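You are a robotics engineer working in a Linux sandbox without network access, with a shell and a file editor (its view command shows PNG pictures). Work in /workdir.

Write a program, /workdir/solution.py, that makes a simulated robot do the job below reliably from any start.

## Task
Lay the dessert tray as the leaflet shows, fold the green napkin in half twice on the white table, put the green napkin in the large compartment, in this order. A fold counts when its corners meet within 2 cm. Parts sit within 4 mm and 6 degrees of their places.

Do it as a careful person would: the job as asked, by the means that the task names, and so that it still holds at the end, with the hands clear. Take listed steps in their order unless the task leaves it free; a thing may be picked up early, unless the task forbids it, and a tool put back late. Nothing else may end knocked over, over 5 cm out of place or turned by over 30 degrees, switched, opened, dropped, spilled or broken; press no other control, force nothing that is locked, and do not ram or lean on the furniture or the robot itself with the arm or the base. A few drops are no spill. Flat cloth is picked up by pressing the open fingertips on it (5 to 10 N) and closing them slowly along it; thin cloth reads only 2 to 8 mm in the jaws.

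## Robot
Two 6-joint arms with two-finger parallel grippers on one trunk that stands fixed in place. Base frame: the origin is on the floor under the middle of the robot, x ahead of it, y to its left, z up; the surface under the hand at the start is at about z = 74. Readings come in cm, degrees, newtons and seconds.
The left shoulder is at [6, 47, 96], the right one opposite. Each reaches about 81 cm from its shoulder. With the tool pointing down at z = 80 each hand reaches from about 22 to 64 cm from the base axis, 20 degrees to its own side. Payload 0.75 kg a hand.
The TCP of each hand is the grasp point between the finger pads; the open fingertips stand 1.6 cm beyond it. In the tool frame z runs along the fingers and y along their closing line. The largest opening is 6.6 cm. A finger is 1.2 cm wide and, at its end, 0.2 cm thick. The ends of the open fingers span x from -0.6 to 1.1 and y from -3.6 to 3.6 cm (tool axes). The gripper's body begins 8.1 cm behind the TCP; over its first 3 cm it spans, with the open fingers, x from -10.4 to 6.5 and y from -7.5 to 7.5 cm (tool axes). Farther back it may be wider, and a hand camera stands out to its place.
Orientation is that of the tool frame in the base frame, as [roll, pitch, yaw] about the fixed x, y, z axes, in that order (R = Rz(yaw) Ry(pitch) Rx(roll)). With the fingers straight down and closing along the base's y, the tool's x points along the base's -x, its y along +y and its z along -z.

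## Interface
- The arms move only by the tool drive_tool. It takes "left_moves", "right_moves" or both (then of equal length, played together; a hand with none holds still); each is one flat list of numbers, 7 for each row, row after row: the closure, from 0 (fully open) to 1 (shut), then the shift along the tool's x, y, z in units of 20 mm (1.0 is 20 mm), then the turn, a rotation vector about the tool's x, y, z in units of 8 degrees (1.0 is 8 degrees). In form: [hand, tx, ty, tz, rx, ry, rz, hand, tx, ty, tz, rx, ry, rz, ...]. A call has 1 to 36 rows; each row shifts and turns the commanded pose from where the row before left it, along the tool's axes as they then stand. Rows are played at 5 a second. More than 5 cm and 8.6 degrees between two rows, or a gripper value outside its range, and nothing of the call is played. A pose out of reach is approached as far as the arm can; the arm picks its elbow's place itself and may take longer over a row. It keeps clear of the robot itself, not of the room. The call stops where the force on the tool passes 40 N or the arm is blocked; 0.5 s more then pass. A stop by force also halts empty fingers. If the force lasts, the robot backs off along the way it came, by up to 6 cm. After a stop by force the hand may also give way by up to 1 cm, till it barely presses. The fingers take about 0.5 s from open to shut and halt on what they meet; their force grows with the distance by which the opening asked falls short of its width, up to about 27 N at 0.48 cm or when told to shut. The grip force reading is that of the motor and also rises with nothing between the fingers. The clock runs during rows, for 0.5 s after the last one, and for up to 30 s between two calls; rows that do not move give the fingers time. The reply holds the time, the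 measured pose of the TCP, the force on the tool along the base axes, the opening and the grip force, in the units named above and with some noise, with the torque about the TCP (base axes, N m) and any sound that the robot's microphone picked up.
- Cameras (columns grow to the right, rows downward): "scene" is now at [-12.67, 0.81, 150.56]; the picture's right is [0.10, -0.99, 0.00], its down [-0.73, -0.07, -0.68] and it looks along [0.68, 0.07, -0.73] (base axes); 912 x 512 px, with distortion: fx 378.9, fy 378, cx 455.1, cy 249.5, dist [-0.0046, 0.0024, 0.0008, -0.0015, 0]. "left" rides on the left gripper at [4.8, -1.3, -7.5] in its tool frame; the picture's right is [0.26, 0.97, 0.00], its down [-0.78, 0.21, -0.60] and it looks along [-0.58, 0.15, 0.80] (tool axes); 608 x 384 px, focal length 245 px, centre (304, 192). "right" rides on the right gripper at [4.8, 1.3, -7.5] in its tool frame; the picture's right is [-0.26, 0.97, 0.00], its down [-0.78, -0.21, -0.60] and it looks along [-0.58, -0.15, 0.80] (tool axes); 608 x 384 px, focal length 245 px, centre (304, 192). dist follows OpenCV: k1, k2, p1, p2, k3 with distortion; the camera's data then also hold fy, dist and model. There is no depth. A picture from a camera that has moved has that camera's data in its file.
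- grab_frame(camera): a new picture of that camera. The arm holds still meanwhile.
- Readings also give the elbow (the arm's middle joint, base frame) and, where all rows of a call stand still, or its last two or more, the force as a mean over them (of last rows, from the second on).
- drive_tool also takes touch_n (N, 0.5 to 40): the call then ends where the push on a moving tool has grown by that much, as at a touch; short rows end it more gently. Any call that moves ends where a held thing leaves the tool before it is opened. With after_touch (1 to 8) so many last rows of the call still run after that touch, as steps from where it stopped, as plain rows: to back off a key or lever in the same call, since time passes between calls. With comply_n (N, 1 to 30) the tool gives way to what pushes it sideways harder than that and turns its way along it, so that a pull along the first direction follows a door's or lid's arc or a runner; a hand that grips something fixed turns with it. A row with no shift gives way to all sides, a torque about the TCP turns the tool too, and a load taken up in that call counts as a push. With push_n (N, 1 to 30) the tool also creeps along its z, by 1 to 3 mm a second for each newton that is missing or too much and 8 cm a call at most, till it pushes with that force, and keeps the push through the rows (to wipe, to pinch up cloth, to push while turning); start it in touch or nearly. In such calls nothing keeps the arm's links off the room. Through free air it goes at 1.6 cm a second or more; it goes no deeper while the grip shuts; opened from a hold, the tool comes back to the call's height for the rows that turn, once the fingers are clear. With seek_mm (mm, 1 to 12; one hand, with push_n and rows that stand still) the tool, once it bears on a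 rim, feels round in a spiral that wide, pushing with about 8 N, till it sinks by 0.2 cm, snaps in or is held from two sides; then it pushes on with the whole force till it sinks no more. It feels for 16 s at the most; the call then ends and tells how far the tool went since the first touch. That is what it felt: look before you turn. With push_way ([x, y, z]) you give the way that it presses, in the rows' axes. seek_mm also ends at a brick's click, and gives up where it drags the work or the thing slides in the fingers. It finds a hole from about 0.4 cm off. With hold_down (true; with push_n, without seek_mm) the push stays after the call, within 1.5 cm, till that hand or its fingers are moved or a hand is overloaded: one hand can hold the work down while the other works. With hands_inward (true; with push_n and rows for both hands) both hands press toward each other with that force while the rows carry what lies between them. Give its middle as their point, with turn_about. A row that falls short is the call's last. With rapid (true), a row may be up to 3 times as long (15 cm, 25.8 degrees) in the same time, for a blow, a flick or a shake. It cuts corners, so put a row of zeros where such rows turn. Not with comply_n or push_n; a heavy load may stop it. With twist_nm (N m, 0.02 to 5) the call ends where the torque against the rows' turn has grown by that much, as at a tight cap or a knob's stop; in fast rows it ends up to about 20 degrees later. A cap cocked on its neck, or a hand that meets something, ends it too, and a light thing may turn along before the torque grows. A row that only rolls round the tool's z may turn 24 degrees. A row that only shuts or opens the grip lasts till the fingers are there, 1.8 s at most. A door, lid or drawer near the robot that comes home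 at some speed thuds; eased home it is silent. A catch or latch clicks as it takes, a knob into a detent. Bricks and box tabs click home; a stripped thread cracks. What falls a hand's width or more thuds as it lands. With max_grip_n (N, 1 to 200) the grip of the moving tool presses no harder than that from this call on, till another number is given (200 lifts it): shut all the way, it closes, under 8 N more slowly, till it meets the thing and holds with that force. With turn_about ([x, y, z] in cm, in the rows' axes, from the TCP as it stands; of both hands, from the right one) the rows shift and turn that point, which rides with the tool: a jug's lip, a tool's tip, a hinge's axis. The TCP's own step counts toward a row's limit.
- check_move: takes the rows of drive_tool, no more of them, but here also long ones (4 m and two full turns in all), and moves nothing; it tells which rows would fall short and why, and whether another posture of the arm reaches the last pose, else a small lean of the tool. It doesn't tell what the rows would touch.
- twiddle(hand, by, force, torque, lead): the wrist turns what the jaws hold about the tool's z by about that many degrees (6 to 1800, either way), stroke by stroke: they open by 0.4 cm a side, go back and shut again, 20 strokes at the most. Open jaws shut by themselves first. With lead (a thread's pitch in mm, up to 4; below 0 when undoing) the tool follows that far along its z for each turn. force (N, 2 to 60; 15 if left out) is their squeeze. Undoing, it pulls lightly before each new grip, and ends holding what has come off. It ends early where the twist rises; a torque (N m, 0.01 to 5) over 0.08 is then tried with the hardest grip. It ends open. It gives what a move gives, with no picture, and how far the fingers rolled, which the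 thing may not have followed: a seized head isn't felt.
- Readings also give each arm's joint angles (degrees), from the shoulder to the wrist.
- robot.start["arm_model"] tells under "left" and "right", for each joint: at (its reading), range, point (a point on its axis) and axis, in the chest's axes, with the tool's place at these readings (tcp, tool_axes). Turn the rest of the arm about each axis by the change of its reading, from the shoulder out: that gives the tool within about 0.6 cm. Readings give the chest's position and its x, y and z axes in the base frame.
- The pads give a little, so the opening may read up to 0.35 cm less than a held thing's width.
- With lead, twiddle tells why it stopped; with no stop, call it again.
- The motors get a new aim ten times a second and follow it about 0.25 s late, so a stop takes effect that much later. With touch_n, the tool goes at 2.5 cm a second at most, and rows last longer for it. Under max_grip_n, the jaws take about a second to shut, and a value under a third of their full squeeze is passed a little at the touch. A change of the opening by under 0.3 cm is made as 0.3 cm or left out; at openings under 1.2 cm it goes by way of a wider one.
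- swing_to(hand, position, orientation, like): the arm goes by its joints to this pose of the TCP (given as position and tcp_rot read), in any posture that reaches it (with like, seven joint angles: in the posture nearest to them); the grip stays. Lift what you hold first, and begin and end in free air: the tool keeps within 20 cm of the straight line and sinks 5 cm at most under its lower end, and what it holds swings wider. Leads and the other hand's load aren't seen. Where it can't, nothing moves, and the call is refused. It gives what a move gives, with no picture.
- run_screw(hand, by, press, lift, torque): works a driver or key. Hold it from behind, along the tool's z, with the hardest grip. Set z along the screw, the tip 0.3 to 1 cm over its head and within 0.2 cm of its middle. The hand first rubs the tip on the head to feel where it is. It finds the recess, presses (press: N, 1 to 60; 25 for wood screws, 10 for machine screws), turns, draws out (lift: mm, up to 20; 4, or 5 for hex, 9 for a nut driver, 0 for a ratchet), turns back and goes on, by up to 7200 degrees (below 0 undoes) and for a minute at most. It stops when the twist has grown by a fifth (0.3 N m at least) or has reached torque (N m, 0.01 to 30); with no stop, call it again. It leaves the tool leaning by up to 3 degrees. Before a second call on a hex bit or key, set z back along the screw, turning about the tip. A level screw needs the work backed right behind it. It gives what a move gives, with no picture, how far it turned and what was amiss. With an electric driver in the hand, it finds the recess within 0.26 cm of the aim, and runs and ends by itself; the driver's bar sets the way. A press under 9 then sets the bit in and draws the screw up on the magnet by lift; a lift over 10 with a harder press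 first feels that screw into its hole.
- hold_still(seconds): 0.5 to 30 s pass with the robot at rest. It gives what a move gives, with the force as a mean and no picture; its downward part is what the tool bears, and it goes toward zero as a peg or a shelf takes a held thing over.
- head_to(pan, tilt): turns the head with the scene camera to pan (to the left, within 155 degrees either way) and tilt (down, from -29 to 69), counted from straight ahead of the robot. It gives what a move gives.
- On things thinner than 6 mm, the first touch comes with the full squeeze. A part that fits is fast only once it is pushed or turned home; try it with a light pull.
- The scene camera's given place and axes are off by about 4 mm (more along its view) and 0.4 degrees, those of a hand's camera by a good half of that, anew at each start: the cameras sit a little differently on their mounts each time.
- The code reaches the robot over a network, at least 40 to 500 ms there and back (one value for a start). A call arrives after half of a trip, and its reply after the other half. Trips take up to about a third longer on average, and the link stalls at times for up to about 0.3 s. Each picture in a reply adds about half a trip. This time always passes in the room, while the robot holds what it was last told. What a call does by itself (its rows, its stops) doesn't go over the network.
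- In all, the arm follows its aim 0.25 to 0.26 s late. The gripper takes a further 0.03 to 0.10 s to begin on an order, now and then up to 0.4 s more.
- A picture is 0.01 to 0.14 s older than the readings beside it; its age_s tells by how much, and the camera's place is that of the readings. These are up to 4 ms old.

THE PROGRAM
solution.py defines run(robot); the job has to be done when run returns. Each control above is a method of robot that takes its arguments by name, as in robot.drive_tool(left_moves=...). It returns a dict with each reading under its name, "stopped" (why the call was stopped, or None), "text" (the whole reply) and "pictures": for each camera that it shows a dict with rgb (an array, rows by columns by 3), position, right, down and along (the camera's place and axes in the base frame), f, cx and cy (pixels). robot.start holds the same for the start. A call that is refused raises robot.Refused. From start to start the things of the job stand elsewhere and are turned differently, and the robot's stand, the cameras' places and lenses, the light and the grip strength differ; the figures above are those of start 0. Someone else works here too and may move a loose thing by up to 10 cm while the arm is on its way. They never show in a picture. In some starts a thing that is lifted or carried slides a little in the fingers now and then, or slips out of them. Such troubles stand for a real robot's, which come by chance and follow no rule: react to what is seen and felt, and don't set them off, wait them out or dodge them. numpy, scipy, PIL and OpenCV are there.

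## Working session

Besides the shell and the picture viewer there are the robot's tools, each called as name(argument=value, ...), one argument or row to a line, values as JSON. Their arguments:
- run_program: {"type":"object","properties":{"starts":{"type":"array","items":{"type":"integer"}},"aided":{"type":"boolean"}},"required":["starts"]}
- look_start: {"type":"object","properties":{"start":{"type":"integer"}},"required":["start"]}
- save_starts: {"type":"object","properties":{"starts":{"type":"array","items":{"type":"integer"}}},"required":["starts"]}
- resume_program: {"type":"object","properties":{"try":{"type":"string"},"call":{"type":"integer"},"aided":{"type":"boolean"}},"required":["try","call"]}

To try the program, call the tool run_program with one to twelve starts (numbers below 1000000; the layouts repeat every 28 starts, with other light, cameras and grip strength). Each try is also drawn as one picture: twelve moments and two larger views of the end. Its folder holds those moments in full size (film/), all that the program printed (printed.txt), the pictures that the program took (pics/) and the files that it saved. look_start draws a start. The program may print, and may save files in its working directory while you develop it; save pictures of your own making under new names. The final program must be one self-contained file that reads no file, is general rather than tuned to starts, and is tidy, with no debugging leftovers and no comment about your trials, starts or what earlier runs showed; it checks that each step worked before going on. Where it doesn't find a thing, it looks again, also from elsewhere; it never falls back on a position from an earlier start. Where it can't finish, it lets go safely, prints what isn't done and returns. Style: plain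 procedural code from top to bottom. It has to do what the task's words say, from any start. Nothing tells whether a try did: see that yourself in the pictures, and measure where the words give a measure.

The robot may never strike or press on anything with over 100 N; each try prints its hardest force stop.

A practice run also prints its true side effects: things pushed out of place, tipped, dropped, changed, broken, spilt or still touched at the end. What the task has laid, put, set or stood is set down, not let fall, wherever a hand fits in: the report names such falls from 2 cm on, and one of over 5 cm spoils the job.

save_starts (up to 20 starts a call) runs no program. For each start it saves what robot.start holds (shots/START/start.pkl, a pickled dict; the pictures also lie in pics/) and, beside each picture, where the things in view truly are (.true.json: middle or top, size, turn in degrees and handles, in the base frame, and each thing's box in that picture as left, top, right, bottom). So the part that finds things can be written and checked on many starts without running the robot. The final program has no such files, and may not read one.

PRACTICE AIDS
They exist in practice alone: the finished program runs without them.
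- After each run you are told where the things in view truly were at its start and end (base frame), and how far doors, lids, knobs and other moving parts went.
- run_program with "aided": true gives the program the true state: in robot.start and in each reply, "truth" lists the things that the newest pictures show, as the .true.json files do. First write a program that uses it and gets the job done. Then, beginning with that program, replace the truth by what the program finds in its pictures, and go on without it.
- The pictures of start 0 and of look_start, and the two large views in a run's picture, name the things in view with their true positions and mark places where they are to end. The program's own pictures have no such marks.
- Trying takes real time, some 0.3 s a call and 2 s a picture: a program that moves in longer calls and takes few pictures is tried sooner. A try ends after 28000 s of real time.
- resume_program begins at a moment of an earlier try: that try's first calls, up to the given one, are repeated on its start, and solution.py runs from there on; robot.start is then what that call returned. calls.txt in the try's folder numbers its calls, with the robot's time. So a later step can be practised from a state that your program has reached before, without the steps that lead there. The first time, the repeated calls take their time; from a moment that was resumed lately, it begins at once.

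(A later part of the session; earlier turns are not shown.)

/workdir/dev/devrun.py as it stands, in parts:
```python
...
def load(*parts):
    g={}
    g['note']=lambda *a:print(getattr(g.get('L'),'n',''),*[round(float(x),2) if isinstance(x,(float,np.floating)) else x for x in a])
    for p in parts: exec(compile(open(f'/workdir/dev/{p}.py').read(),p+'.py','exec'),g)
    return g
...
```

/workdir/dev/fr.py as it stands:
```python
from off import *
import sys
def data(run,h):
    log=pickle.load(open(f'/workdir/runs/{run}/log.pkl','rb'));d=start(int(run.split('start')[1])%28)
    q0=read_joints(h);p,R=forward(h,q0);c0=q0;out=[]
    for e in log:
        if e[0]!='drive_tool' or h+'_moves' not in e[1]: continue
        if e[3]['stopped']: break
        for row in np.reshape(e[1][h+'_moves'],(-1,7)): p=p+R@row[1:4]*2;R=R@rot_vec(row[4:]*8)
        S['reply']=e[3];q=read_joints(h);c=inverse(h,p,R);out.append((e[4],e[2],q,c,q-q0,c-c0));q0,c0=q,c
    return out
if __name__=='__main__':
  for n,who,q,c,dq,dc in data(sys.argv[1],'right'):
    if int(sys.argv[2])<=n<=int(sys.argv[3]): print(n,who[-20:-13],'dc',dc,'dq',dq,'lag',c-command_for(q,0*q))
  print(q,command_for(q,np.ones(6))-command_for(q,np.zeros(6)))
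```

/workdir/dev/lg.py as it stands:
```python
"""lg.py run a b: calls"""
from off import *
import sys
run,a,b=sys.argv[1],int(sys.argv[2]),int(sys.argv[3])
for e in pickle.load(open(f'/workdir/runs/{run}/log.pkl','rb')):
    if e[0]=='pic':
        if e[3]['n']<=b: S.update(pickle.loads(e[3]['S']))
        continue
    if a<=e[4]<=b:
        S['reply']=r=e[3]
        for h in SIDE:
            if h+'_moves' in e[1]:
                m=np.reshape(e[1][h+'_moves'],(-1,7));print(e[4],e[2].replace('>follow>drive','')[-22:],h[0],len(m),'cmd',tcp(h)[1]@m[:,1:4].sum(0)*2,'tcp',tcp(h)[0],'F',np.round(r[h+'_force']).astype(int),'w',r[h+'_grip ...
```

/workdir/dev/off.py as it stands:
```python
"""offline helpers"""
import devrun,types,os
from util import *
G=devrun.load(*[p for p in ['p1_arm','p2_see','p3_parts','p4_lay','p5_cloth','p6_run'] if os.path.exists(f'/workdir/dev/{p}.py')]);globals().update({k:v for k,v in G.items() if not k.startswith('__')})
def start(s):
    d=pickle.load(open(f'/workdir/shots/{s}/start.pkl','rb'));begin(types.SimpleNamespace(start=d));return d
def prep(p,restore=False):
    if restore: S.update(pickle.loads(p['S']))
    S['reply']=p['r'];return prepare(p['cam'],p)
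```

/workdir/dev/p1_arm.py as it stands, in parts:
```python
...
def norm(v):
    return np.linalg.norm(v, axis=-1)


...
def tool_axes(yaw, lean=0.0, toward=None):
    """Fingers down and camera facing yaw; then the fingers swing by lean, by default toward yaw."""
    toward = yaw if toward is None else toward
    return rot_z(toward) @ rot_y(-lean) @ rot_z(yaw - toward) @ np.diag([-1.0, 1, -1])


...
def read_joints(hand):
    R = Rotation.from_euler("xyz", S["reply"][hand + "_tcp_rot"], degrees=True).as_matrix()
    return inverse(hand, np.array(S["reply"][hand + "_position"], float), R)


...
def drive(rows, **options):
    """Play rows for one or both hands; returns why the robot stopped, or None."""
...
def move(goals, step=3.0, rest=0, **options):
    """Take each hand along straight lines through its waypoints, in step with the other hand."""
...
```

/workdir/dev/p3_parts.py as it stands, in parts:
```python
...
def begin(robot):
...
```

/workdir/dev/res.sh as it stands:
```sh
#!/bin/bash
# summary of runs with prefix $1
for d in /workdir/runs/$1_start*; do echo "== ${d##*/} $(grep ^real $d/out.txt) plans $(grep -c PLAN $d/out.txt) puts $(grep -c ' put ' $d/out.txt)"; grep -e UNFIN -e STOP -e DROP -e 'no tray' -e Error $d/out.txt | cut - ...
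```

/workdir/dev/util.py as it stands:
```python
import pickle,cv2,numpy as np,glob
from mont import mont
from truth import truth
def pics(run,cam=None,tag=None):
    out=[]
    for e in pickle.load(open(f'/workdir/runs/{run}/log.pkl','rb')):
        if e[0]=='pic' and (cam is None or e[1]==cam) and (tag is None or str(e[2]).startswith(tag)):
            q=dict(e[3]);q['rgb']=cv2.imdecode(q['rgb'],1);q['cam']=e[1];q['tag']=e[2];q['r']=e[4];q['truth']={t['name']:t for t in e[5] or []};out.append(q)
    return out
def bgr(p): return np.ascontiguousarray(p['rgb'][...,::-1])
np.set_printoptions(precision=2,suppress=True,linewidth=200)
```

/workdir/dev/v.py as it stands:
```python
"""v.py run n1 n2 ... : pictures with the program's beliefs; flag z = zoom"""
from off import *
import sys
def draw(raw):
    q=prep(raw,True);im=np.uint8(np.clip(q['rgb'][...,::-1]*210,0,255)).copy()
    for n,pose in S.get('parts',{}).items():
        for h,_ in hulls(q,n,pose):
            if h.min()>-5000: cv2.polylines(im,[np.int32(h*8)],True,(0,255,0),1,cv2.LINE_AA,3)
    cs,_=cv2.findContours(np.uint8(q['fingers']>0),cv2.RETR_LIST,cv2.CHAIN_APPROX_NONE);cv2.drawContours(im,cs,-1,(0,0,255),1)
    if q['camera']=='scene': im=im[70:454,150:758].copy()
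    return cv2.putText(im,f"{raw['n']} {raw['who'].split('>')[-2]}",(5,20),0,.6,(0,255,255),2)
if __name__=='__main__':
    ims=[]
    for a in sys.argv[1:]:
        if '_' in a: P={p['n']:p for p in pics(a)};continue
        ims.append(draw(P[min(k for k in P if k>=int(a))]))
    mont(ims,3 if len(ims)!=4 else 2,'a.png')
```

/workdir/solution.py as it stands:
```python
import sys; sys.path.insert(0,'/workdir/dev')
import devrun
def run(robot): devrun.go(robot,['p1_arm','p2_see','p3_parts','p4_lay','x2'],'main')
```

run_program(
  starts=[0,3,5,7,10,19],
  aided=true,
)

```text
start 0: the program ran to its end; ended at 563 s after 312 calls; force stops 0; side effects: none; picture: runs/008_start0/film.png
truly, at the start (base frame, cm): dessert tray middle [49.9, -26.4, 75.0], turned -95.0 degrees; mousse glass middle [43.3, 8.3, 77.2], turned 62.0 degrees; cherry middle [34.7, 3.6, 75.0], turned -52.0 degrees; cream jug middle [46.9, -6.0, 76.5], turned -125.0 degrees; jug lid middle [55.7, -5.9, 75.3], turned -72.0 degrees; macaron middle [55.5, 1.4, 75.0], turned -144.0 degrees; small spoon middle [28.4, 12.0, 74.5], turned 133.0 degrees; green napkin middle [46.1, 29.7, 76.3], its own corners [[51.5, 28.7, 74.1], [48.9, 20.3, 74.1], [41.5, 24.0, 74.1], [47.7, 41.0, 74.1]], 21% lying open; white table top [52.5, 10.0, 74.0], turned -90.0 degrees; large compartment top [57.1, -27.1, 74.5], turned -95.0 degrees; dessert tray leaflet middle [71.9, 15.4, 87.3], turned -86.0 degrees
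truly, at the end (base frame, cm): dessert tray middle [49.5, -26.4, 75.0], turned -95.0 degrees; mousse glass middle [41.6, -18.8, 77.8], turned 98.0 degrees; cherry middle [41.7, -18.6, 81.1], turned -15.0 degrees; cream jug middle [41.0, -26.1, 77.1], turned -96.0 degrees; jug lid middle [41.1, -26.1, 80.1], turned -2.0 degrees; macaron middle [40.6, -33.2, 75.6], turned -89.0 degrees; small spoon middle [34.6, -25.0, 75.1], turned -90.0 degrees; green napkin middle [46.1, 29.7, 76.3], its own corners [[51.5, 28.7, 74.1], [48.9, 20.3, 74.1], [41.5, 24.0, 74.1], [47.7, 41.0, 74.1]], 21% lying open; white table top [52.5, 10.0, 74.0], turned -90.0 degrees; large compartment top [56.7, -27.0, 74.5], turned -95.0 degrees

start 3: the program ran to its end; ended at 428 s after 276 calls; force stops 0; side effects: none; picture: runs/008_start3/film.png
truly, at the start (base frame, cm): dessert tray middle [44.5, -46.2, 75.0], turned -172.0 degrees; mousse glass middle [37.2, -13.5, 77.2], turned -76.0 degrees; cherry middle [57.5, 0.5, 75.0], turned -68.0 degrees; cream jug middle [52.5, -15.9, 76.5], turned -86.0 degrees; jug lid middle [45.6, -8.8, 75.3], turned -26.0 degrees; macaron middle [54.4, -5.7, 75.0], turned -67.0 degrees; small spoon middle [35.8, -2.4, 74.5], turned 69.0 degrees; green napkin middle [51.3, 13.0, 76.2], its own corners [[56.7, 10.4, 74.1], [50.6, 3.6, 74.6], [45.9, 7.7, 76.0], [56.3, 22.3, 74.1]], 21% lying open; white table top [57.5, -5.0, 74.0], turned -90.0 degrees; large compartment top [45.5, -53.4, 74.5], turned -172.0 degrees
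truly, at the end (base frame, cm): dessert tray middle [44.5, -46.2, 75.0], turned -172.0 degrees; mousse glass middle [50.0, -36.7, 77.8], turned -113.0 degrees; cherry middle [49.9, -36.8, 81.1], turned -165.0 degrees; cream jug middle [42.7, -37.8, 77.1], turned -167.0 degrees; jug lid middle [42.8, -37.8, 80.1], turned -151.0 degrees; macaron middle [35.9, -38.8, 75.6], turned -134.0 degrees; small spoon middle [42.2, -31.4, 75.1], turned -172.0 degrees; green napkin middle [51.3, 13.0, 76.2], its own corners [[56.7, 10.4, 74.1], [50.6, 3.6, 74.6], [45.9, 7.7, 76.0], [56.3, 22.3, 74.1]], 21% lying open; white table top [57.5, -5.0, 74.0], turned -90.0 degrees; large compartment top [45.5, -53.4, 74.5], turned -172.0 degrees

start 5: the program ran to its end; ended at 559 s after 303 calls; force stops 17, the hardest at 40 N; side effects: none; picture: runs/008_start5/film.png
truly, at the start (base frame, cm): dessert tray middle [57.8, -28.3, 75.0], turned 75.0 degrees; mousse glass middle [38.1, 0.0, 77.2], turned -117.0 degrees; cherry middle [53.2, -8.0, 75.0], turned -3.0 degrees; cream jug middle [48.7, 4.9, 76.5], turned -57.0 degrees; jug lid middle [41.8, 10.9, 75.3], turned -10.0 degrees; macaron middle [37.3, -8.0, 75.0], turned -42.0 degrees; small spoon middle [25.5, 1.1, 74.5], turned 124.0 degrees; green napkin middle [46.5, 28.4, 76.2], its own corners [[50.8, 26.1, 74.1], [45.1, 19.0, 74.1], [39.9, 27.9, 74.1], [50.4, 42.4, 74.1]], 20% lying open; white table top [52.5, 10.0, 74.0], turned -90.0 degrees; large compartment top [50.8, -26.5, 74.5], turned 75.0 degrees
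truly, at the end (base frame, cm): dessert tray middle [57.8, -28.3, 75.0], turned 75.0 degrees; mousse glass middle [64.2, -37.2, 77.8], turned -161.0 degrees; cherry middle [64.3, -37.1, 81.1], turned -32.0 degrees; cream jug middle [67.2, -29.5, 77.0], turned 91.0 degrees; jug lid middle [67.0, -23.7, 75.9], turned 151.0 degrees; macaron middle [37.3, -8.0, 75.0], turned -42.0 degrees; small spoon middle [25.5, 1.1, 74.5], turned 124.0 degrees; green napkin middle [46.5, 28.4, 76.2], its own corners [[50.8, 26.1, 74.1], [45.1, 19.0, 74.1], [39.9, 27.9, 74.1], [50.4, 42.4, 74.1]], 20% lying open; white table top [52.5, 10.0, 74.0], turned -90.0 degrees; large compartment top [50.8, -26.5, 74.5], turned 75.0 degrees
truly, parts that move: light switch rocker turns from -7 (shut) to 7 (open) degrees: 7 at the start, 7 to 7 on the way, 7 at the end

start 7: the program ran to its end; ended at 764 s after 477 calls; force stops 0; side effects: none; picture: runs/008_start7/film.png
truly, at the start (base frame, cm): dessert tray middle [51.2, -25.5, 75.0], turned -88.0 degrees; mousse glass middle [50.6, 7.5, 77.2], turned 64.0 degrees; cherry middle [52.6, 14.3, 75.0], turned 97.0 degrees; cream jug middle [61.4, 8.3, 76.5], turned -174.0 degrees; jug lid middle [63.9, -8.5, 75.3], turned -52.0 degrees; macaron middle [59.6, 1.9, 75.0], turned 95.0 degrees; small spoon middle [36.7, 11.4, 74.5], turned -82.0 degrees; green napkin middle [56.0, 28.9, 76.4], its own corners [[60.4, 26.1, 74.1], [52.6, 19.7, 74.3], [48.7, 28.0, 74.1], [64.1, 41.6, 74.1]], 22% lying open; white table top [62.5, 10.0, 74.0], turned -90.0 degrees; large compartment top [58.5, -25.3, 74.5], turned -88.0 degrees
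truly, at the end (base frame, cm): dessert tray middle [51.1, -25.5, 75.0], turned -88.0 degrees; mousse glass middle [42.4, -18.8, 77.8], turned -8.0 degrees; cherry middle [42.4, -18.8, 81.1], turned -5.0 degrees; cream jug middle [42.5, -26.2, 77.1], turned -87.0 degrees; jug lid middle [42.5, -26.1, 80.6], turned 10.0 degrees; macaron middle [59.6, 1.9, 75.0], turned 95.0 degrees; small spoon middle [36.1, -25.6, 75.1], turned -89.0 degrees; green napkin middle [56.0, 28.9, 76.4], its own corners [[60.4, 26.1, 74.1], [52.6, 19.7, 74.3], [48.7, 28.0, 74.1], [64.1, 41.6, 74.1]], 22% lying open; white table top [62.5, 10.0, 74.0], turned -90.0 degrees; large compartment top [58.4, -25.3, 74.5], turned -88.0 degrees

start 10: the program ran to its end; ended at 655 s after 389 calls; force stops 0; side effects: none; picture: runs/008_start10/film.png
truly, at the start (base frame, cm): dessert tray middle [57.2, -34.3, 75.0], turned -89.0 degrees; mousse glass middle [56.5, 5.0, 77.2], turned 41.0 degrees; cherry middle [50.6, -16.0, 75.0], turned -168.0 degrees; cream jug middle [48.7, -9.0, 76.5], turned -104.0 degrees; jug lid middle [44.6, 1.2, 75.3], turned -7.0 degrees; macaron middle [63.4, -6.7, 75.0], turned 66.0 degrees; small spoon middle [38.6, 8.5, 74.5], turned -178.0 degrees; green napkin middle [52.2, 31.4, 76.4], its own corners [[56.9, 28.7, 74.1], [53.4, 22.1, 75.4], [47.7, 31.3, 74.1], [56.6, 42.6, 74.1]], 20% lying open; white table top [57.5, 10.0, 74.0], turned -90.0 degrees; large compartment top [64.4, -34.2, 74.5], turned -89.0 degrees
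truly, at the end (base frame, cm): dessert tray middle [57.1, -34.3, 75.0], turned -89.0 degrees; mousse glass middle [48.4, -27.6, 77.8], turned 84.0 degrees; cherry middle [48.3, -27.6, 81.1], turned -167.0 degrees; cream jug middle [48.6, -35.1, 77.1], turned -88.0 degrees; jug lid middle [48.6, -35.1, 80.1], turned 42.0 degrees; macaron middle [63.4, -6.7, 75.0], turned 66.0 degrees; small spoon middle [42.2, -34.5, 75.1], turned -89.0 degrees; green napkin middle [52.2, 31.4, 76.4], its own corners [[56.9, 28.7, 74.1], [53.4, 22.1, 75.4], [47.7, 31.3, 74.1], [56.6, 42.6, 74.1]], 20% lying open; white table top [57.5, 10.0, 74.0], turned -90.0 degrees; large compartment top [64.4, -34.2, 74.5], turned -89.0 degrees
truly, parts that move: light switch rocker turns from -7 (shut) to 7 (open) degrees: 7 at the start, 7 to 7 on the way, 7 at the end

start 19: the program ran to its end; ended at 528 s after 411 calls; force stops 0; side effects: none; picture: runs/008_start19/film.png
truly, at the start (base frame, cm): dessert tray middle [41.5, -35.6, 75.0], turned -178.0 degrees; mousse glass middle [53.6, 4.3, 77.2], turned 6.0 degrees; cherry middle [68.1, -14.9, 75.0], turned 120.0 degrees; cream jug middle [50.0, -7.3, 76.5], turned 169.0 degrees; jug lid middle [38.6, 1.8, 75.3], turned 149.0 degrees; macaron middle [45.0, 4.1, 75.0], turned -95.0 degrees; small spoon middle [33.4, -8.3, 74.5], turned -49.0 degrees; green napkin middle [44.3, 26.5, 76.3], its own corners [[51.0, 24.0, 74.1], [47.3, 16.7, 74.7], [36.5, 23.4, 74.1], [53.4, 37.9, 74.1]], 24% lying open; large compartment top [41.8, -42.8, 74.5], turned -178.0 degrees
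truly, at the end (base frame, cm): dessert tray middle [41.2, -36.0, 75.0], turned -178.0 degrees; mousse glass middle [47.8, -27.2, 77.8], turned -36.0 degrees; cherry middle [47.7, -27.2, 81.1], turned 137.0 degrees; cream jug middle [40.4, -27.4, 77.1], turned -178.0 degrees; jug lid middle [40.4, -27.4, 80.1], turned -135.0 degrees; macaron middle [33.6, -27.6, 75.6], turned 177.0 degrees; small spoon middle [40.4, -20.9, 75.1], turned -178.0 degrees; green napkin middle [44.3, 26.5, 76.3], its own corners [[51.0, 24.0, 74.1], [47.3, 16.7, 74.7], [36.5, 23.4, 74.1], [53.4, 37.9, 74.1]], 24% lying open; white table top [57.5, 5.0, 74.0], turned -90.0 degrees; large compartment top [41.5, -43.2, 74.5], turned -178.0 degrees
```

```bash
cd /workdir/dev; ./res.sh 008
```

```text
== 008_start0 real 708 plans 9 puts 61
ass 1,-0|rry -1,1|jug -1,0 y-1|lid -1,1|ron 1,2|oon -1,0 y5|
== 008_start10 real 781 plans 19 puts 36
UNFINISHED the macaron is not in its place
ass 1,-1|rry 1,-2|jug 2,0 y1|lid 2,0|ron -349,153|oon -1,1 y0|
== 008_start19 real 723 plans 12 puts 76
ass 1,-0|rry 2,-0|jug -0,-1 y0|lid -0,-1|ron -1,-1|oon 3,-1 y0|
== 008_start3 real 538 plans 10 puts 38
  STOP 136 carry>move>follow>drive stopped in row 9 (right hand): the held thing left the tool; the commanded 
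136 DROPPED
ass 2,-1|rry 3,-0|jug 1,-0 y5|lid 0,-0|ron 1,-0|oon 2,0 y0|
== 008_start5 real 700 plans 22 puts 38
  STOP 135 lay>put>follow>drive stopped in row 4 (right hand): the force on the tool passed its limit at 40 N 
  STOP 138 lay>put>follow>drive stopped in row 3 (right hand): the force on the tool passed its limit at 40 N 
  STOP 140 lay>put>follow>drive stopped in row 5 (right hand): the force on the tool passed its limit at 40 N 
  STOP 144 lay>put>follow>drive stopped in row 4 (right hand): the force on the tool passed its limit at 40 N 
  STOP 146 lay>put>follow>drive stopped in row 5 (right hand): the force on the tool passed its limit at 40 N 
  STOP 147 lay>put>follow>drive stopped in row 3 (right hand): the force on the tool passed its limit at 40 N 
ass 1,0|rry 2,-0|jug 8,-9 y16 TILT 80|lid 63,8 TILT 128|ron 69,336|oon 200,538 y49|
== 008_start7 real 964 plans 23 puts 46
UNFINISHED the macaron is not in its place
ass 0,1|rry 0,1|jug -1,-1 y1|lid -2,-1 TILT 21|ron -345,180|oon -4,0 y-1|
```

```bash
cd /workdir/runs; sed -n '/PLAN cream/,/^139/p' 008_start5/out.txt | grep -v spout | cut -c1-120 | tail -22; grep -A9 -m1 'PLAN mac' 008_start7/out.txt | cut -c1-100;  grep -A7 -m1 'PLAN mac' 008_start10/out.txt | cut -c1-100; grep -B9 -m1 'PLAN mac' 008_start7/out.txt | cut -c1-120; cd ../dev; python lg.py 008_start5 124 136
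```

```text
268 locate jug lid [-0.63  1.26  0.  ] 0.29
270 PLAN jug lid right (30, 0) 0 [ 66.01 -29.08  78.8 ] 7.38
273 locate jug lid [ 0.23 -0.76  0.01] 0.24
275 PLAN jug lid right (30, 0) 330 [ 66.01 -29.08  78.8 ] 9.89
278 locate jug lid [-0.31 -0.46 -0.  ] 0.43
281 locate jug lid [0.17 0.05 0.  ] 0.38
284 locate jug lid [ 1.11 -0.11 -0.03] 0.34
287 PLAN jug lid right (-20, 0) 225 [ 66.01 -29.08  78.8 ] 15.25
290 locate jug lid [-1.59  0.49  0.02] 0.48
290 PLAN jug lid right (30, 0) 330 [ 66.01 -29.08  78.8 ] 9.12
293 locate jug lid [ 0.61 -0.49 -0.01] 0.39
299 locate jug lid [-0.24 -0.41  0.01] 0.29
UNFINISHED the jug lid is not in its place
UNFINISHED no hand can bring the macaron to its place
UNFINISHED no hand can bring the small spoon to its place
RESULT ass 1,0
RESULT rry 2,-0
RESULT jug 8,-9 y16 TILT 80
RESULT lid 63,8 TILT 128
RESULT ron 69,336
RESULT oon 200,538 y49
real 700
305 PLAN macaron left (40, 0) 315 [35. -5. 74.] 15.09
309 locate macaron [-0.1   0.3  -0.04] 0.94
312 locate macaron [ 1.05 -0.81  0.07] 0.29
315 PLAN macaron left (40, 0) 315 [35. -5. 74.] 15.05
318 locate macaron [-0.06  0.25 -0.03] 0.96
322 locate macaron [ 1.07 -0.81  0.06] 0.29
325 PLAN macaron left (40, 0) 315 [35. -5. 74.] 15.04
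328 locate macaron [-0.07  0.23 -0.03] 0.98
334 locate macaron [ 1.02 -0.76  0.06] 0.29
337 PLAN macaron left (40, 0) 315 [35. -5. 74.] 15.03
175 PLAN macaron right (40, 0) 30 [ 48.64 -41.65  74.6 ] 8.82
178 locate macaron [-0.37  0.18 -0.01] 0.85
184 locate macaron [1.24 0.42 0.05] 0.38
190 locate macaron [0.22 0.19 0.02] 0.27
193 PLAN macaron right (40, 0) 30 [ 48.64 -41.65  74.6 ] 8.74
196 locate macaron [0.77 0.7  0.02] 0.4
202 locate macaron [-0.02 -0.04  0.02] 0.31
205 PLAN macaron right (40, 0) 30 [ 48.64 -41.65  74.6 ] 8.74
294 put [-0.09  0.02  0.77] [-0.15  0.13 -0.23]
297 held [ 0.06 -0.02  0.02] [-0.   -0.03  0.  ] 0.6 (51, 38, array([-0.  ,  0.09,  0.09]))
297 put [0.27 0.1  0.27] [-0.3   0.44  0.51]
299 held [-0.   -0.01  0.  ] [-0.   -0.03  0.  ] 0.52 (50, 41, array([0.09, 0.11, 0.09]))
299 put [-0.07 -0.09  0.24] [ 0.41 -0.77 -0.49]
302 held [-0.04 -0.04  0.  ] [ 0.   -0.01 -0.  ] 0.6 (49, 42, array([0.04, 0.03, 0.07]))
302 put [ 0.04 -0.06  0.16] [-0.46  0.52  0.09]
305 locate jug lid [-0.19  0.04 -0.  ] 0.47
305 sits jug lid [-0.19  0.04 -0.  ] [  0.  -0. 150.] in tray [ 0.32 -8.66  4.8 ] (76, 46, array([0.01, 0.12, 0.05]))
305 PLAN macaron left (40, 0) 315 [35. -5. 74.] 15.09
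124 pick>settle r 4 cmd [0.25 0.44 0.05] tcp [31.5   3.09 77.06] F [-10 -20   4] w 6.05 0.1 
126 ck>grip>set_jaws>drive r 1 cmd [0. 0. 0.] tcp [31.58  3.18 77.02] F [-4 -8  2] w 3.93 18.9 
127 lay>pick>grip>drive r 2 cmd [0. 0. 0.] tcp [31.59  3.19 77.02] F [-4 -8  3] w 3.93 19.0 
128 carry>move r 4 cmd [0.27 0.84 5.84] tcp [31.5   2.89 80.27] F [-1 -4 -8] w 3.93 18.6 
129 carry>move r 13 cmd [ 21.09 -11.42  -1.71] tcp [ 48.38 -13.18  80.88] F [-15 -12   0] w 3.93 18.8 
130 carry>move r 14 cmd [ 20.68 -11.79   0.23] tcp [ 64.98 -30.2   80.67] F [-32  -7   1] w 3.93 18.1 
131 carry>move r 2 cmd [ 0.37  0.46 -0.84] tcp [ 65.58 -29.93  79.88] F [-32  -8   0] w 3.93 19.2 
133 lay>put r 5 cmd [-0.11 -0.57 -1.51] tcp [ 65.61 -30.09  78.78] F [2 0 2] w 3.93 18.3 
135 lay>put r 5 cmd [ 0.29 -0.11 -0.88] tcp [ 66.03 -30.08  79.05] F [8 2 0] w 3.93 18.7 stopped in row 4 (right h
136 lay>put r 3 cmd [-1.07 -0.04 -2.96] tcp [ 65.59 -30.29  77.67] F [12  1 11] w 3.93 18.9 
```

```bash
cd /workdir/dev; cat > t12.py <<'E'
from off import *
start(0)
for run in sorted(os.listdir('../runs')):
    if run[:3] not in('008',): continue
    A=[]
    for e in pickle.load(open(f'/workdir/runs/{run}/log.pkl','rb')):
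        if e[0]=='drive_tool':
            for h in SIDE:
                if h+'_moves' in e[1]:
                    q=e[3][h+'_joint angles'][3];A.append((q,norm(np.array(e[3][h+'_force']))*np.sin(np.radians(q-11.3)),bool(e[3]['stopped']),e[3][h+'_position'][2]))
    A=np.array(A);k=A[:,3]>78
    print(run,'F*sin',np.quantile(A[k&(A[:,0]<70),1],[.5,.9,1]),'min q',A[:,0].min(),'stops at',A[A[:,2]>0,0])
E
python t12.py; python v.py 008_start7 309 312 305 302 008_start10 184 190
```

```text
008_start0 F*sin [11.52 16.87 20.13] min q 36.2 stops at []
008_start10 F*sin [ 9.69 16.81 20.13] min q 37.6 stops at []
008_start19 F*sin [10.18 16.39 18.28] min q 33.3 stops at []
008_start3 F*sin [14.46 16.38 17.49] min q 49.7 stops at [77.5]
008_start5 F*sin [13.7  17.85 20.35] min q 16.7 stops at [28.8 28.4 27.1 29.3 27.8 27.1 24.3 25.  22.9 20.  18.6 20.5 17.8 16.7 17.8 16.7 17.9]
008_start7 F*sin [14.84 18.84 21.55] min q 30.7 stops at []
```

View /workdir/dev/a.png

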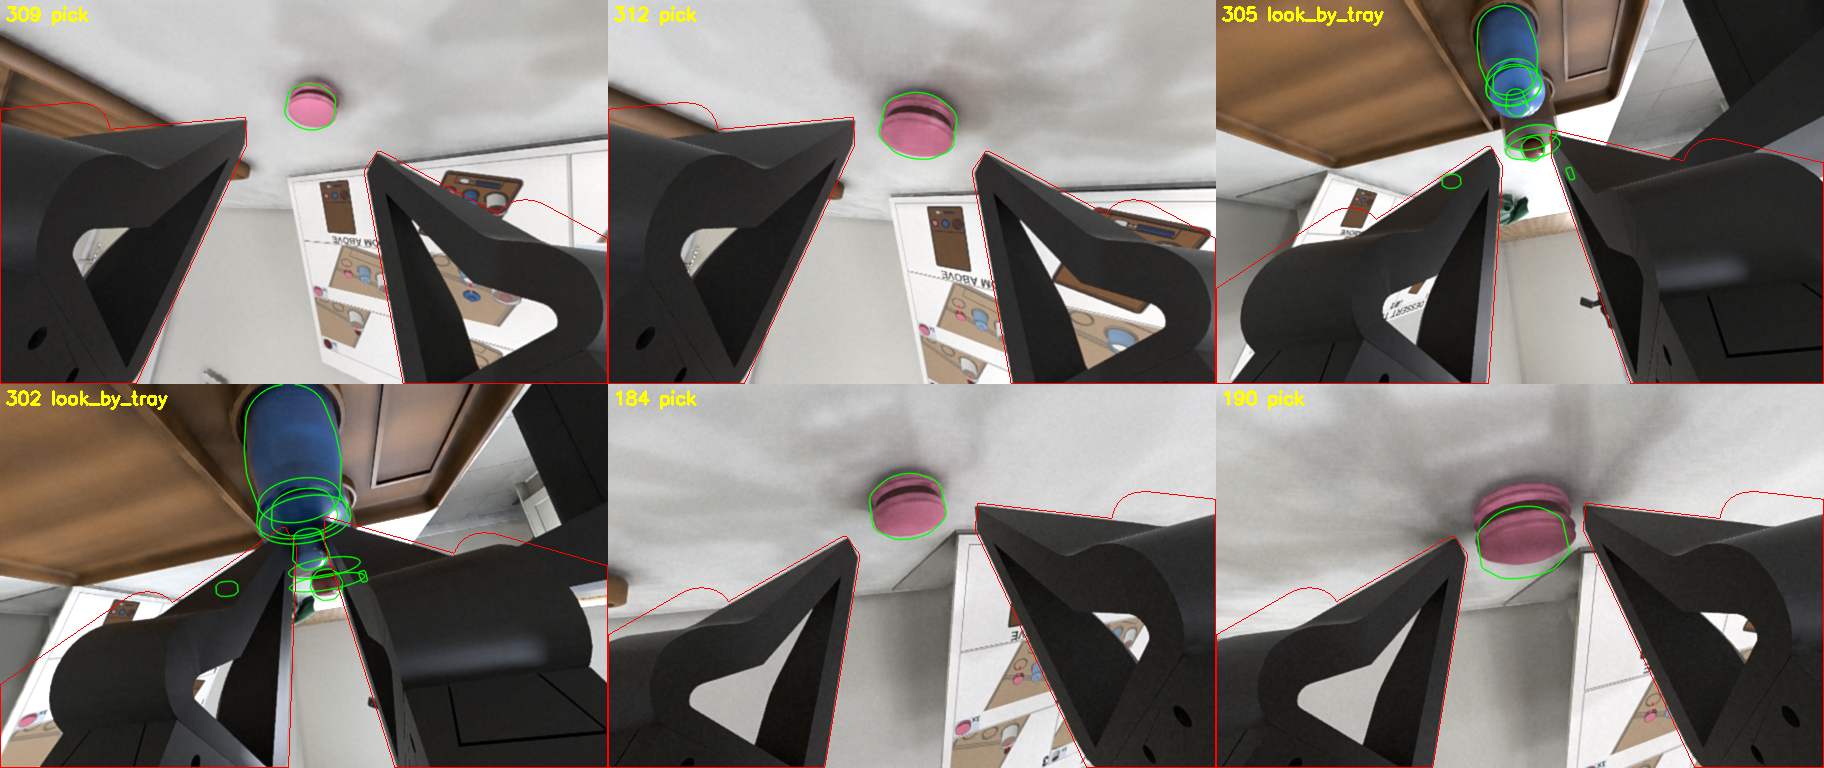

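```bash
cd /workdir/runs; for s in 0 19 3 10; do awk '/PLAN/{if(n)printf "%s:%d ",p,n;p=$3 $4;n=0}/ put /{n++}END{print p":"n}' 008_start$s/out.txt; done; tail -42 008_start0/out.txt | head -36 | cut -c1-100 | grep -v held | tail -12; tail -42 008_start0/out.txt | grep held | tail -3; sed -n '/^136 DROP/,+5p' 008_start3/out.txt | cut -c1-120; sed -n '/PLAN cream/,/PLAN jug/p' 008_start19/out.txt | grep ' put ' | head -16 | cut -c1-30 | paste - - - -
```

```text
mousseglass:15 cherryright:4 creamjug:3 juglid:4 macaronright:13 smallspoon:2 smallspoon:15 smallspoon:5
mousseglass:15 cherryright:4 cherryright:3 cherryright:4 creamjug:15 creamjug:4 creamjug:4 juglid:5 macaronright:3 smallspoon:9 smallspoon:10
mousseglass:6 cherryright:15 creamjug:5 juglid:4 macaronright:3 smallspoon:5
mousseglass:2 mousseglass:7 cherryright:4 creamjug:3 juglid:3 smallspoon:2 smallspoon:5 smallspoon:10
288 locate small spoon [ 0.11 -0.06 -0.05] 0.81
292 locate small spoon [-0.02  0.06 -0.01] 0.57
292 grasp off [ 0.16 -0.07  0.04]
294 width 1.11
299 put [ 0.2  -0.02  2.31] [0.14 0.36 2.67]
301 put [-0.03  0.18  1.02] [ 0.02 -0.23  1.69]
303 put [ 0.18 -0.16  0.7 ] [-0.06  0.2  -0.01]
305 put [-0.09 -0.04  0.8 ] [ 0.55 -0.12 -0.14]
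307 put [ 0.04  0.08 -0.  ] [-0.46  0.16 -0.49]
310 locate small spoon [-0.03  0.13 -0.01] 0.49
310 sits small spoon [-0.03  0.13 -0.01] [ 0.   -0.    1.99] in tray [ -0.13 -15.04   0.59] (49, 44,
RESULT ass 1,-0
303 held [0.01 0.   0.01] [ 0.    0.02 -0.08] 0.62 (16, 14, array([ 0.14,  0.08, -0.  ]))
305 held [ 0.   -0.    0.01] [0.   0.   0.11] 0.59 (23, 20, array([0.16, 0.08, 0.  ]))
307 held [-0.01 -0.04  0.01] [ 0.    0.04 -0.29] 0.56 (19, 18, array([0.17, 0.  , 0.02]))
136 DROPPED
140 PLAN cream jug right (0, 0) 330 [ 42.75 -37.68  74.6 ] 2.03
143 locate cream jug [ 0.16  0.09 -0.01] 0.87
143 spout 299.0 True
143 PLAN cream jug right (0, 0) 330 [ 42.75 -37.68  74.6 ] 2.02
146 locate cream jug [0.21 0.04 0.02] 0.86
189 put [ 0.06 -0.07  2.41] [-	191 put [-0.02 -0.11  1.25] [0	193 put [-0.09  0.03  0.72] [-	195 put [ 0.31 -0.03  0.15] [-
197 put [-0.07 -0.11  0.34] [ 	199 put [-0.42  0.03  0.84] [ 	201 put [ 0.22 -0.07  0.89] [-	203 put [0.03 0.04 0.78] [-0.0
206 put [-0.12 -0.32  0.35] [-	208 put [-0.04 -0.16  0.53] [-	210 put [-0.04  0.17  0.8 ] [0	213 put [0.47 0.51 0.71] [-0.8
215 put [0.66 0.47 0.8 ] [-0.4	217 put [-0.32 -0.51  0.03] [ 	219 put [-0.07 -0.43  0.03] [ 	240 put [ 0.19 -0.3   2.23] [-
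```

```bash
cd /workdir/dev; python fr.py 008_start19 188 219 | cut -c1-160; python -c "
import pickle
for e in pickle.load(open('../runs/008_start19/log.pkl','rb')):
    if e[0]=='drive_tool' and e[4] in (200,): print(e[3]['text'][:900]); print(e[3].keys())"
```

```text
188 ry>move dc [-0.32  2.51  0.75  0.52 -1.38 -0.71] dq [-0.34  0.16  0.98  0.66 -1.65 -1.18] lag [-0.32  0.96  1.08 -0.24 -0.05 -0.06]
190 lay>put dc [ 0.59  1.84  0.16 -0.81 -1.78  0.78] dq [ 0.32  1.55  0.3  -1.04 -1.71  0.88] lag [-0.05  1.25  0.93 -0.01 -0.12 -0.16]
192 lay>put dc [-0.33  0.75 -0.87  0.82 -0.48 -2.17] dq [-0.06  0.78 -0.11  0.7  -0.47 -1.76] lag [-0.33  1.22  0.17  0.11 -0.13 -0.57]
194 lay>put dc [ 0.    1.19  0.02 -0.52 -1.31  2.24] dq [-0.18  0.9  -0.02 -0.23 -1.43  1.4 ] lag [-0.15  1.51  0.21 -0.18 -0.02  0.26]
196 lay>put dc [ 0.59 -3.02  0.99 -0.17  1.4   1.14] dq [ 0.14 -0.54  0.23 -0.19  1.03  0.97] lag [ 0.3  -0.97  0.97 -0.17  0.35  0.43]
198 lay>put dc [-0.   -0.57 -0.91  0.42  0.58 -1.79] dq [ 0.45 -0.58 -0.08  0.02  0.79 -0.67] lag [-0.15 -0.96  0.15  0.24  0.14 -0.69]
200 lay>put dc [-0.55  2.12 -0.32 -0.42 -0.84 -1.48] dq [-0.47  0.09 -0.39 -0.18 -0.59 -2.04] lag [-0.23  1.07  0.23 -0.   -0.1  -0.12]
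202 lay>put dc [ 0.51  0.    1.    0.01 -0.16  2.28] dq [ 0.25  0.11  0.14  0.06 -0.14  2.11] lag [ 0.03  0.96  1.09 -0.05 -0.12  0.05]
204 lay>put dc [ 0.    1.17  0.24  0.   -1.4  -0.  ] dq [ 0.09  0.28  0.23 -0.22 -0.52  0.06] lag [-0.05  1.84  1.09  0.17 -1.01 -0.  ]
205 lay>put dc [-0.33  0.9  -0.01 -0.   -0.87 -0.  ] dq [-0.38  0.34  0.02  0.4  -0.64 -0.27] lag [-0.    2.4   1.06 -0.23 -1.23  0.26]
207 lay>put dc [ 0.82 -2.17 -1.5  -0.7   1.54  2.76] dq [ 0.52 -0.   -0.43 -0.77  0.43  2.88] lag [ 0.3   0.24 -0.01 -0.16 -0.11  0.14]
209 lay>put dc [ 0.15 -0.19 -0.41  0.01  0.67 -1.6 ] dq [ 0.42 -0.03 -0.71 -0.25  0.78 -1.21] lag [ 0.02  0.08  0.29  0.09 -0.22 -0.24]
211 lay>put dc [-0.65  3.13  0.89  0.68 -1.67 -1.03] dq [-0.29  0.06  0.08  1.02 -1.02 -1.33] lag [-0.34  3.15  1.11 -0.24 -0.87  0.05]
212 lay>put dc [-0.12  1.15  0.11 -0.83 -0.33  0.68] dq [ 0.08  0.06  0.01 -0.34 -0.12  0.73] lag [-0.53  4.25  1.2  -0.73 -1.07  0.01]
214 lay>put dc [-0.07 -2.42  0.74 -0.62  1.16  2.06] dq [ 0.15 -0.05  0.08 -0.6  -0.05  1.99] lag [-0.75  1.87  1.86 -0.76  0.14  0.08]
216 lay>put dc [-0.01 -0.74  1.41 -0.23  0.02  0.  ] dq [-0.44  0.07  1.69 -0.57 -0.34 -0.07] lag [-0.32  1.05  1.58 -0.42  0.49  0.15]
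218 lay>put dc [ 0.51  2.49 -1.42  0.75 -0.8  -3.79] dq [ 0.06  0.42 -0.32  0.13  0.03 -2.63] lag [ 0.12  3.11  0.48  0.2  -0.33 -1.01]
[-43.08 -11.97 114.57  -0.67  77.08 -41.74] [0.13 0.83 0.35 0.12 0.15 0.18]
t: 281.9
left_position: [26.66, 66.87, 99.82]
left_tcp_rot: [-177.2, -0.1, -176.2]
left_force: [0.9, -0.4, 0.1]
left_torque: [0.0, 0.01, 0.0]
left_gripper_width: 6.59
left_grip_force: 0.1
left_joint angles: [-45.3, -11.0, 0.0, 114.1, 2.0, 78.8, -42.0]
left_elbow: [6.1, 47.11, 126.61]
right_position: [40.56, -27.04, 78.66]
right_tcp_rot: [179.7, -1.2, -12.1]
right_force: [-11.1, -5.6, 3.2]
right_torque: [-0.11, 0.09, 0.0]
right_gripper_width: 3.9
right_grip_force: 22.2
right_joint angles: [30.5, 26.7, 0.0, 109.2, -1.6, 43.5, -136.3]
right_elbow: [22.19, -37.49, 120.11]
right joints allow a turn about the tool's z of: [310.0, -40.0]
chest position: [0.01, 0.01, 96.01]
chest axes: [[1.0, 0.0, 0.0], [0.0, 1.0, 0.0], [0.0, 0.0, 1.0]]
head pan, tilt: [0.0, 50.0]
dict_keys(['stopped', 'text', 't', 'left_position', 'left_tcp_rot', 'left_force', 'left_torque', 'left_gripper_width', 'left_grip_force', 'left_joint angles', 'left_elbow', 'right_position', 'right_tcp_rot', 'right_force', 'right_torque', 'right_gripper_width', 'right_grip_force', 'right_joint angles', 'right_elbow', "right joints allow a turn about the tool's z of", 'chest position', 'chest axes', 'head pan, tilt', 'truth'])
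```

```bash
cd /workdir/dev; cat > x3.py <<'E'
def main(robot):
    begin(robot);h='right'
    move({h:way(h,np.array([45,-30,86.]),tool_axes(0))},rest=2)
    def rep(tag,rows,n):
        o=[];q0=read_joints(h);p0=tcp(h)[0];J=[]
        for k in range(n):
            drive({h:rows});o.append(tcp(h)[0]-p0);J.append(read_joints(h)-q0)
        print(tag);print(np.round(np.array(o).T*100).astype(int))
        if tag in('null','tiny'): print(np.round(np.array(J).T*100).astype(int))
    Z=[0]*7
    rep('null',[Z,Z],12)
    rep('tiny',[[0,.002,0,0,0,0,0],[0,-.002,0,0,0,0,0]],12)
    rep('x+.05',[[0,-.025,0,0,0,0,0]],16)
    rep('x-.05',[[0,.025,0,0,0,0,0]],24)
    rep('y+.05',[[0,0,.025,0,0,0,0]],16)
    rep('y-.05',[[0,0,-.025,0,0,0,0]],16)
    rep('z-.1',[[0,0,0,.05,0,0,0]],20)
    rep('z-.4 4rows',[[0,0,0,.05,0,0,0]]*4,6)
E
sed -i "s/'x2'/'x3'/" ../solution.py
```

```text
(no output)
```

run_program(
  starts=[19],
  aided=true,
)

```text
start 19: the program ran to its end; ended at 106 s after 123 calls; force stops 0; side effects: none; picture: runs/009_start19/film.png
truly, at the start (base frame, cm): dessert tray middle [41.5, -35.6, 75.0], turned -178.0 degrees; mousse glass middle [53.6, 4.3, 77.2], turned 6.0 degrees; cherry middle [68.1, -14.9, 75.0], turned 120.0 degrees; cream jug middle [50.0, -7.3, 76.5], turned 169.0 degrees; jug lid middle [38.6, 1.8, 75.3], turned 149.0 degrees; macaron middle [45.0, 4.1, 75.0], turned -95.0 degrees; small spoon middle [33.4, -8.3, 74.5], turned -49.0 degrees; green napkin middle [44.3, 26.5, 76.3], its own corners [[51.0, 24.0, 74.1], [47.3, 16.7, 74.7], [36.5, 23.4, 74.1], [53.4, 37.9, 74.1]], 24% lying open; large compartment top [41.8, -42.8, 74.5], turned -178.0 degrees
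truly, at the end (base frame, cm): dessert tray middle [41.5, -35.6, 75.0], turned -178.0 degrees; mousse glass middle [53.6, 4.3, 77.2], turned 6.0 degrees; cherry middle [68.1, -14.9, 75.0], turned 120.0 degrees; cream jug middle [50.0, -7.3, 76.5], turned 169.0 degrees; jug lid middle [38.6, 1.8, 75.3], turned 149.0 degrees; macaron middle [45.0, 4.1, 75.0], turned -95.0 degrees; small spoon middle [33.4, -8.3, 74.5], turned -49.0 degrees; green napkin middle [44.3, 26.5, 76.3], its own corners [[51.0, 24.0, 74.1], [47.3, 16.7, 74.7], [36.5, 23.4, 74.1], [53.4, 37.9, 74.1]], 24% lying open; large compartment top [41.8, -42.8, 74.5], turned -178.0 degrees
```

```bash
cd /workdir/runs; cat 009_start19/out.txt
```

```text
null
[[ 1  3  4  5  8  9  9 10 11 11 12 12]
 [ 0  0  1  1 -1 -1 -1 -1 -1 -1 -1 -1]
 [ 0  0  0 -1 -1 -2 -2 -3 -3 -4 -5 -5]]
[[ -1  -2  -1  -1  -4  -4  -4  -5  -5  -5  -6  -6]
 [  1   4   7   9   7   9   9  12  13  14  17  17]
 [ -2  -7 -11 -13  -9 -11 -11 -13 -15 -15 -17 -17]
 [  0   0   0   0  -5  -5  -5  -5  -5  -5  -5  -5]
 [  1   3   4   4  -7  -7  -7  -8  -7  -9  -9  -9]
 [ -1  -2  -1   9   9   8   8   8   7   7   7   7]]
tiny
[[ 1  1  1  1  2  2  2  2  2  2  2  2]
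 [ 0  1  1  0  0  0  0  0  0  0 -1 -1]
 [-1 -2 -2 -3 -4 -4 -5 -6 -7 -7 -8 -9]]
[[ -1   1   1  -1  -1  -3  -3  -3  -3  -3  -4  -4]
 [  2   4   4   4   7  12  13  14  15  15  15  16]
 [ -2  -2  -2  -1  -2 -11 -10 -10  -9  -9  -8  -7]
 [  0   0   0   0   0   5   5   5   5   5   5   5]
 [ -1  -2  -2  -4  -4   8   7   5   3   3   1   0]
 [ -1   1   1  -1  -1  -5  -5  -5  -5  -5  -7  -7]]
x+.05
[[  0   1   3   4   9  11  13  18  23  25  28  44  47  55  62  64]
 [ -1  -2  -4  -4 -14 -14 -14 -10  -9 -10  -7  -4  -4 -10  -6  -6]
 [  0  -1   0   0  -2  -1  -1  -1   0   1  -9  -6  -5  -4  -5  -4]]
x-.05
[[  2   3   3   3   0  -2  -4 -18 -19 -21 -32 -33 -39 -48 -52 -60 -65 -70 -78 -88 -89 -91 -98 -99]
 [  1   1   1   1   0  -1  -2 -10 -10 -10 -14 -14 -14 -18 -19 -18 -20 -15 -17 -20 -21 -21 -17 -15]
 [  1   1   1   0  -2  -4  -6 -16 -18 -19 -30 -31 -40 -48 -51 -56 -61 -62 -66 -73 -73 -74 -81 -82]]
y+.05
[[ -2  -9 -10 -11 -12 -14 -15 -22 -22 -23 -27 -32 -31 -29 -27 -28]
 [  2  10  10  11  11  13  22  27  28  37  46  54  55  60  62  65]
 [  0   1   1   1   1   1   2   2   3   4   5   7   8   7   9  14]]
y-.05
[[  1   2   3   3   3   3   6   8   7   9   9  10   9   9  15  14]
 [  1   2   3   2   2   0  -6 -10 -11 -18 -21 -24 -25 -28 -42 -43]
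 [  2   3   5   5   5   5   3   3   3   3   2   3   3   3   0  -1]]
z-.1
[[ -1   4   1  -1   5  11  10  11   9   9  12  18  20  22  22  22  25  30  27  30]
 [ -1  -4  -5  -7  -9  -7  -7  -5  -7  -8  -7  -4  -3  -4  -4  -3  -2  -1  -1  -2]
 [  0  -1  -8 -13 -13 -13 -14 -22 -29 -30 -31 -33 -35 -38 -41 -57 -59 -72 -87 -96]]
z-.4 4rows
[[  -2   -1   -1    2   -9   -6]
 [  -1    0    0    2   -5   -6]
 [ -34  -79 -121 -154 -195 -232]]
real 121
```

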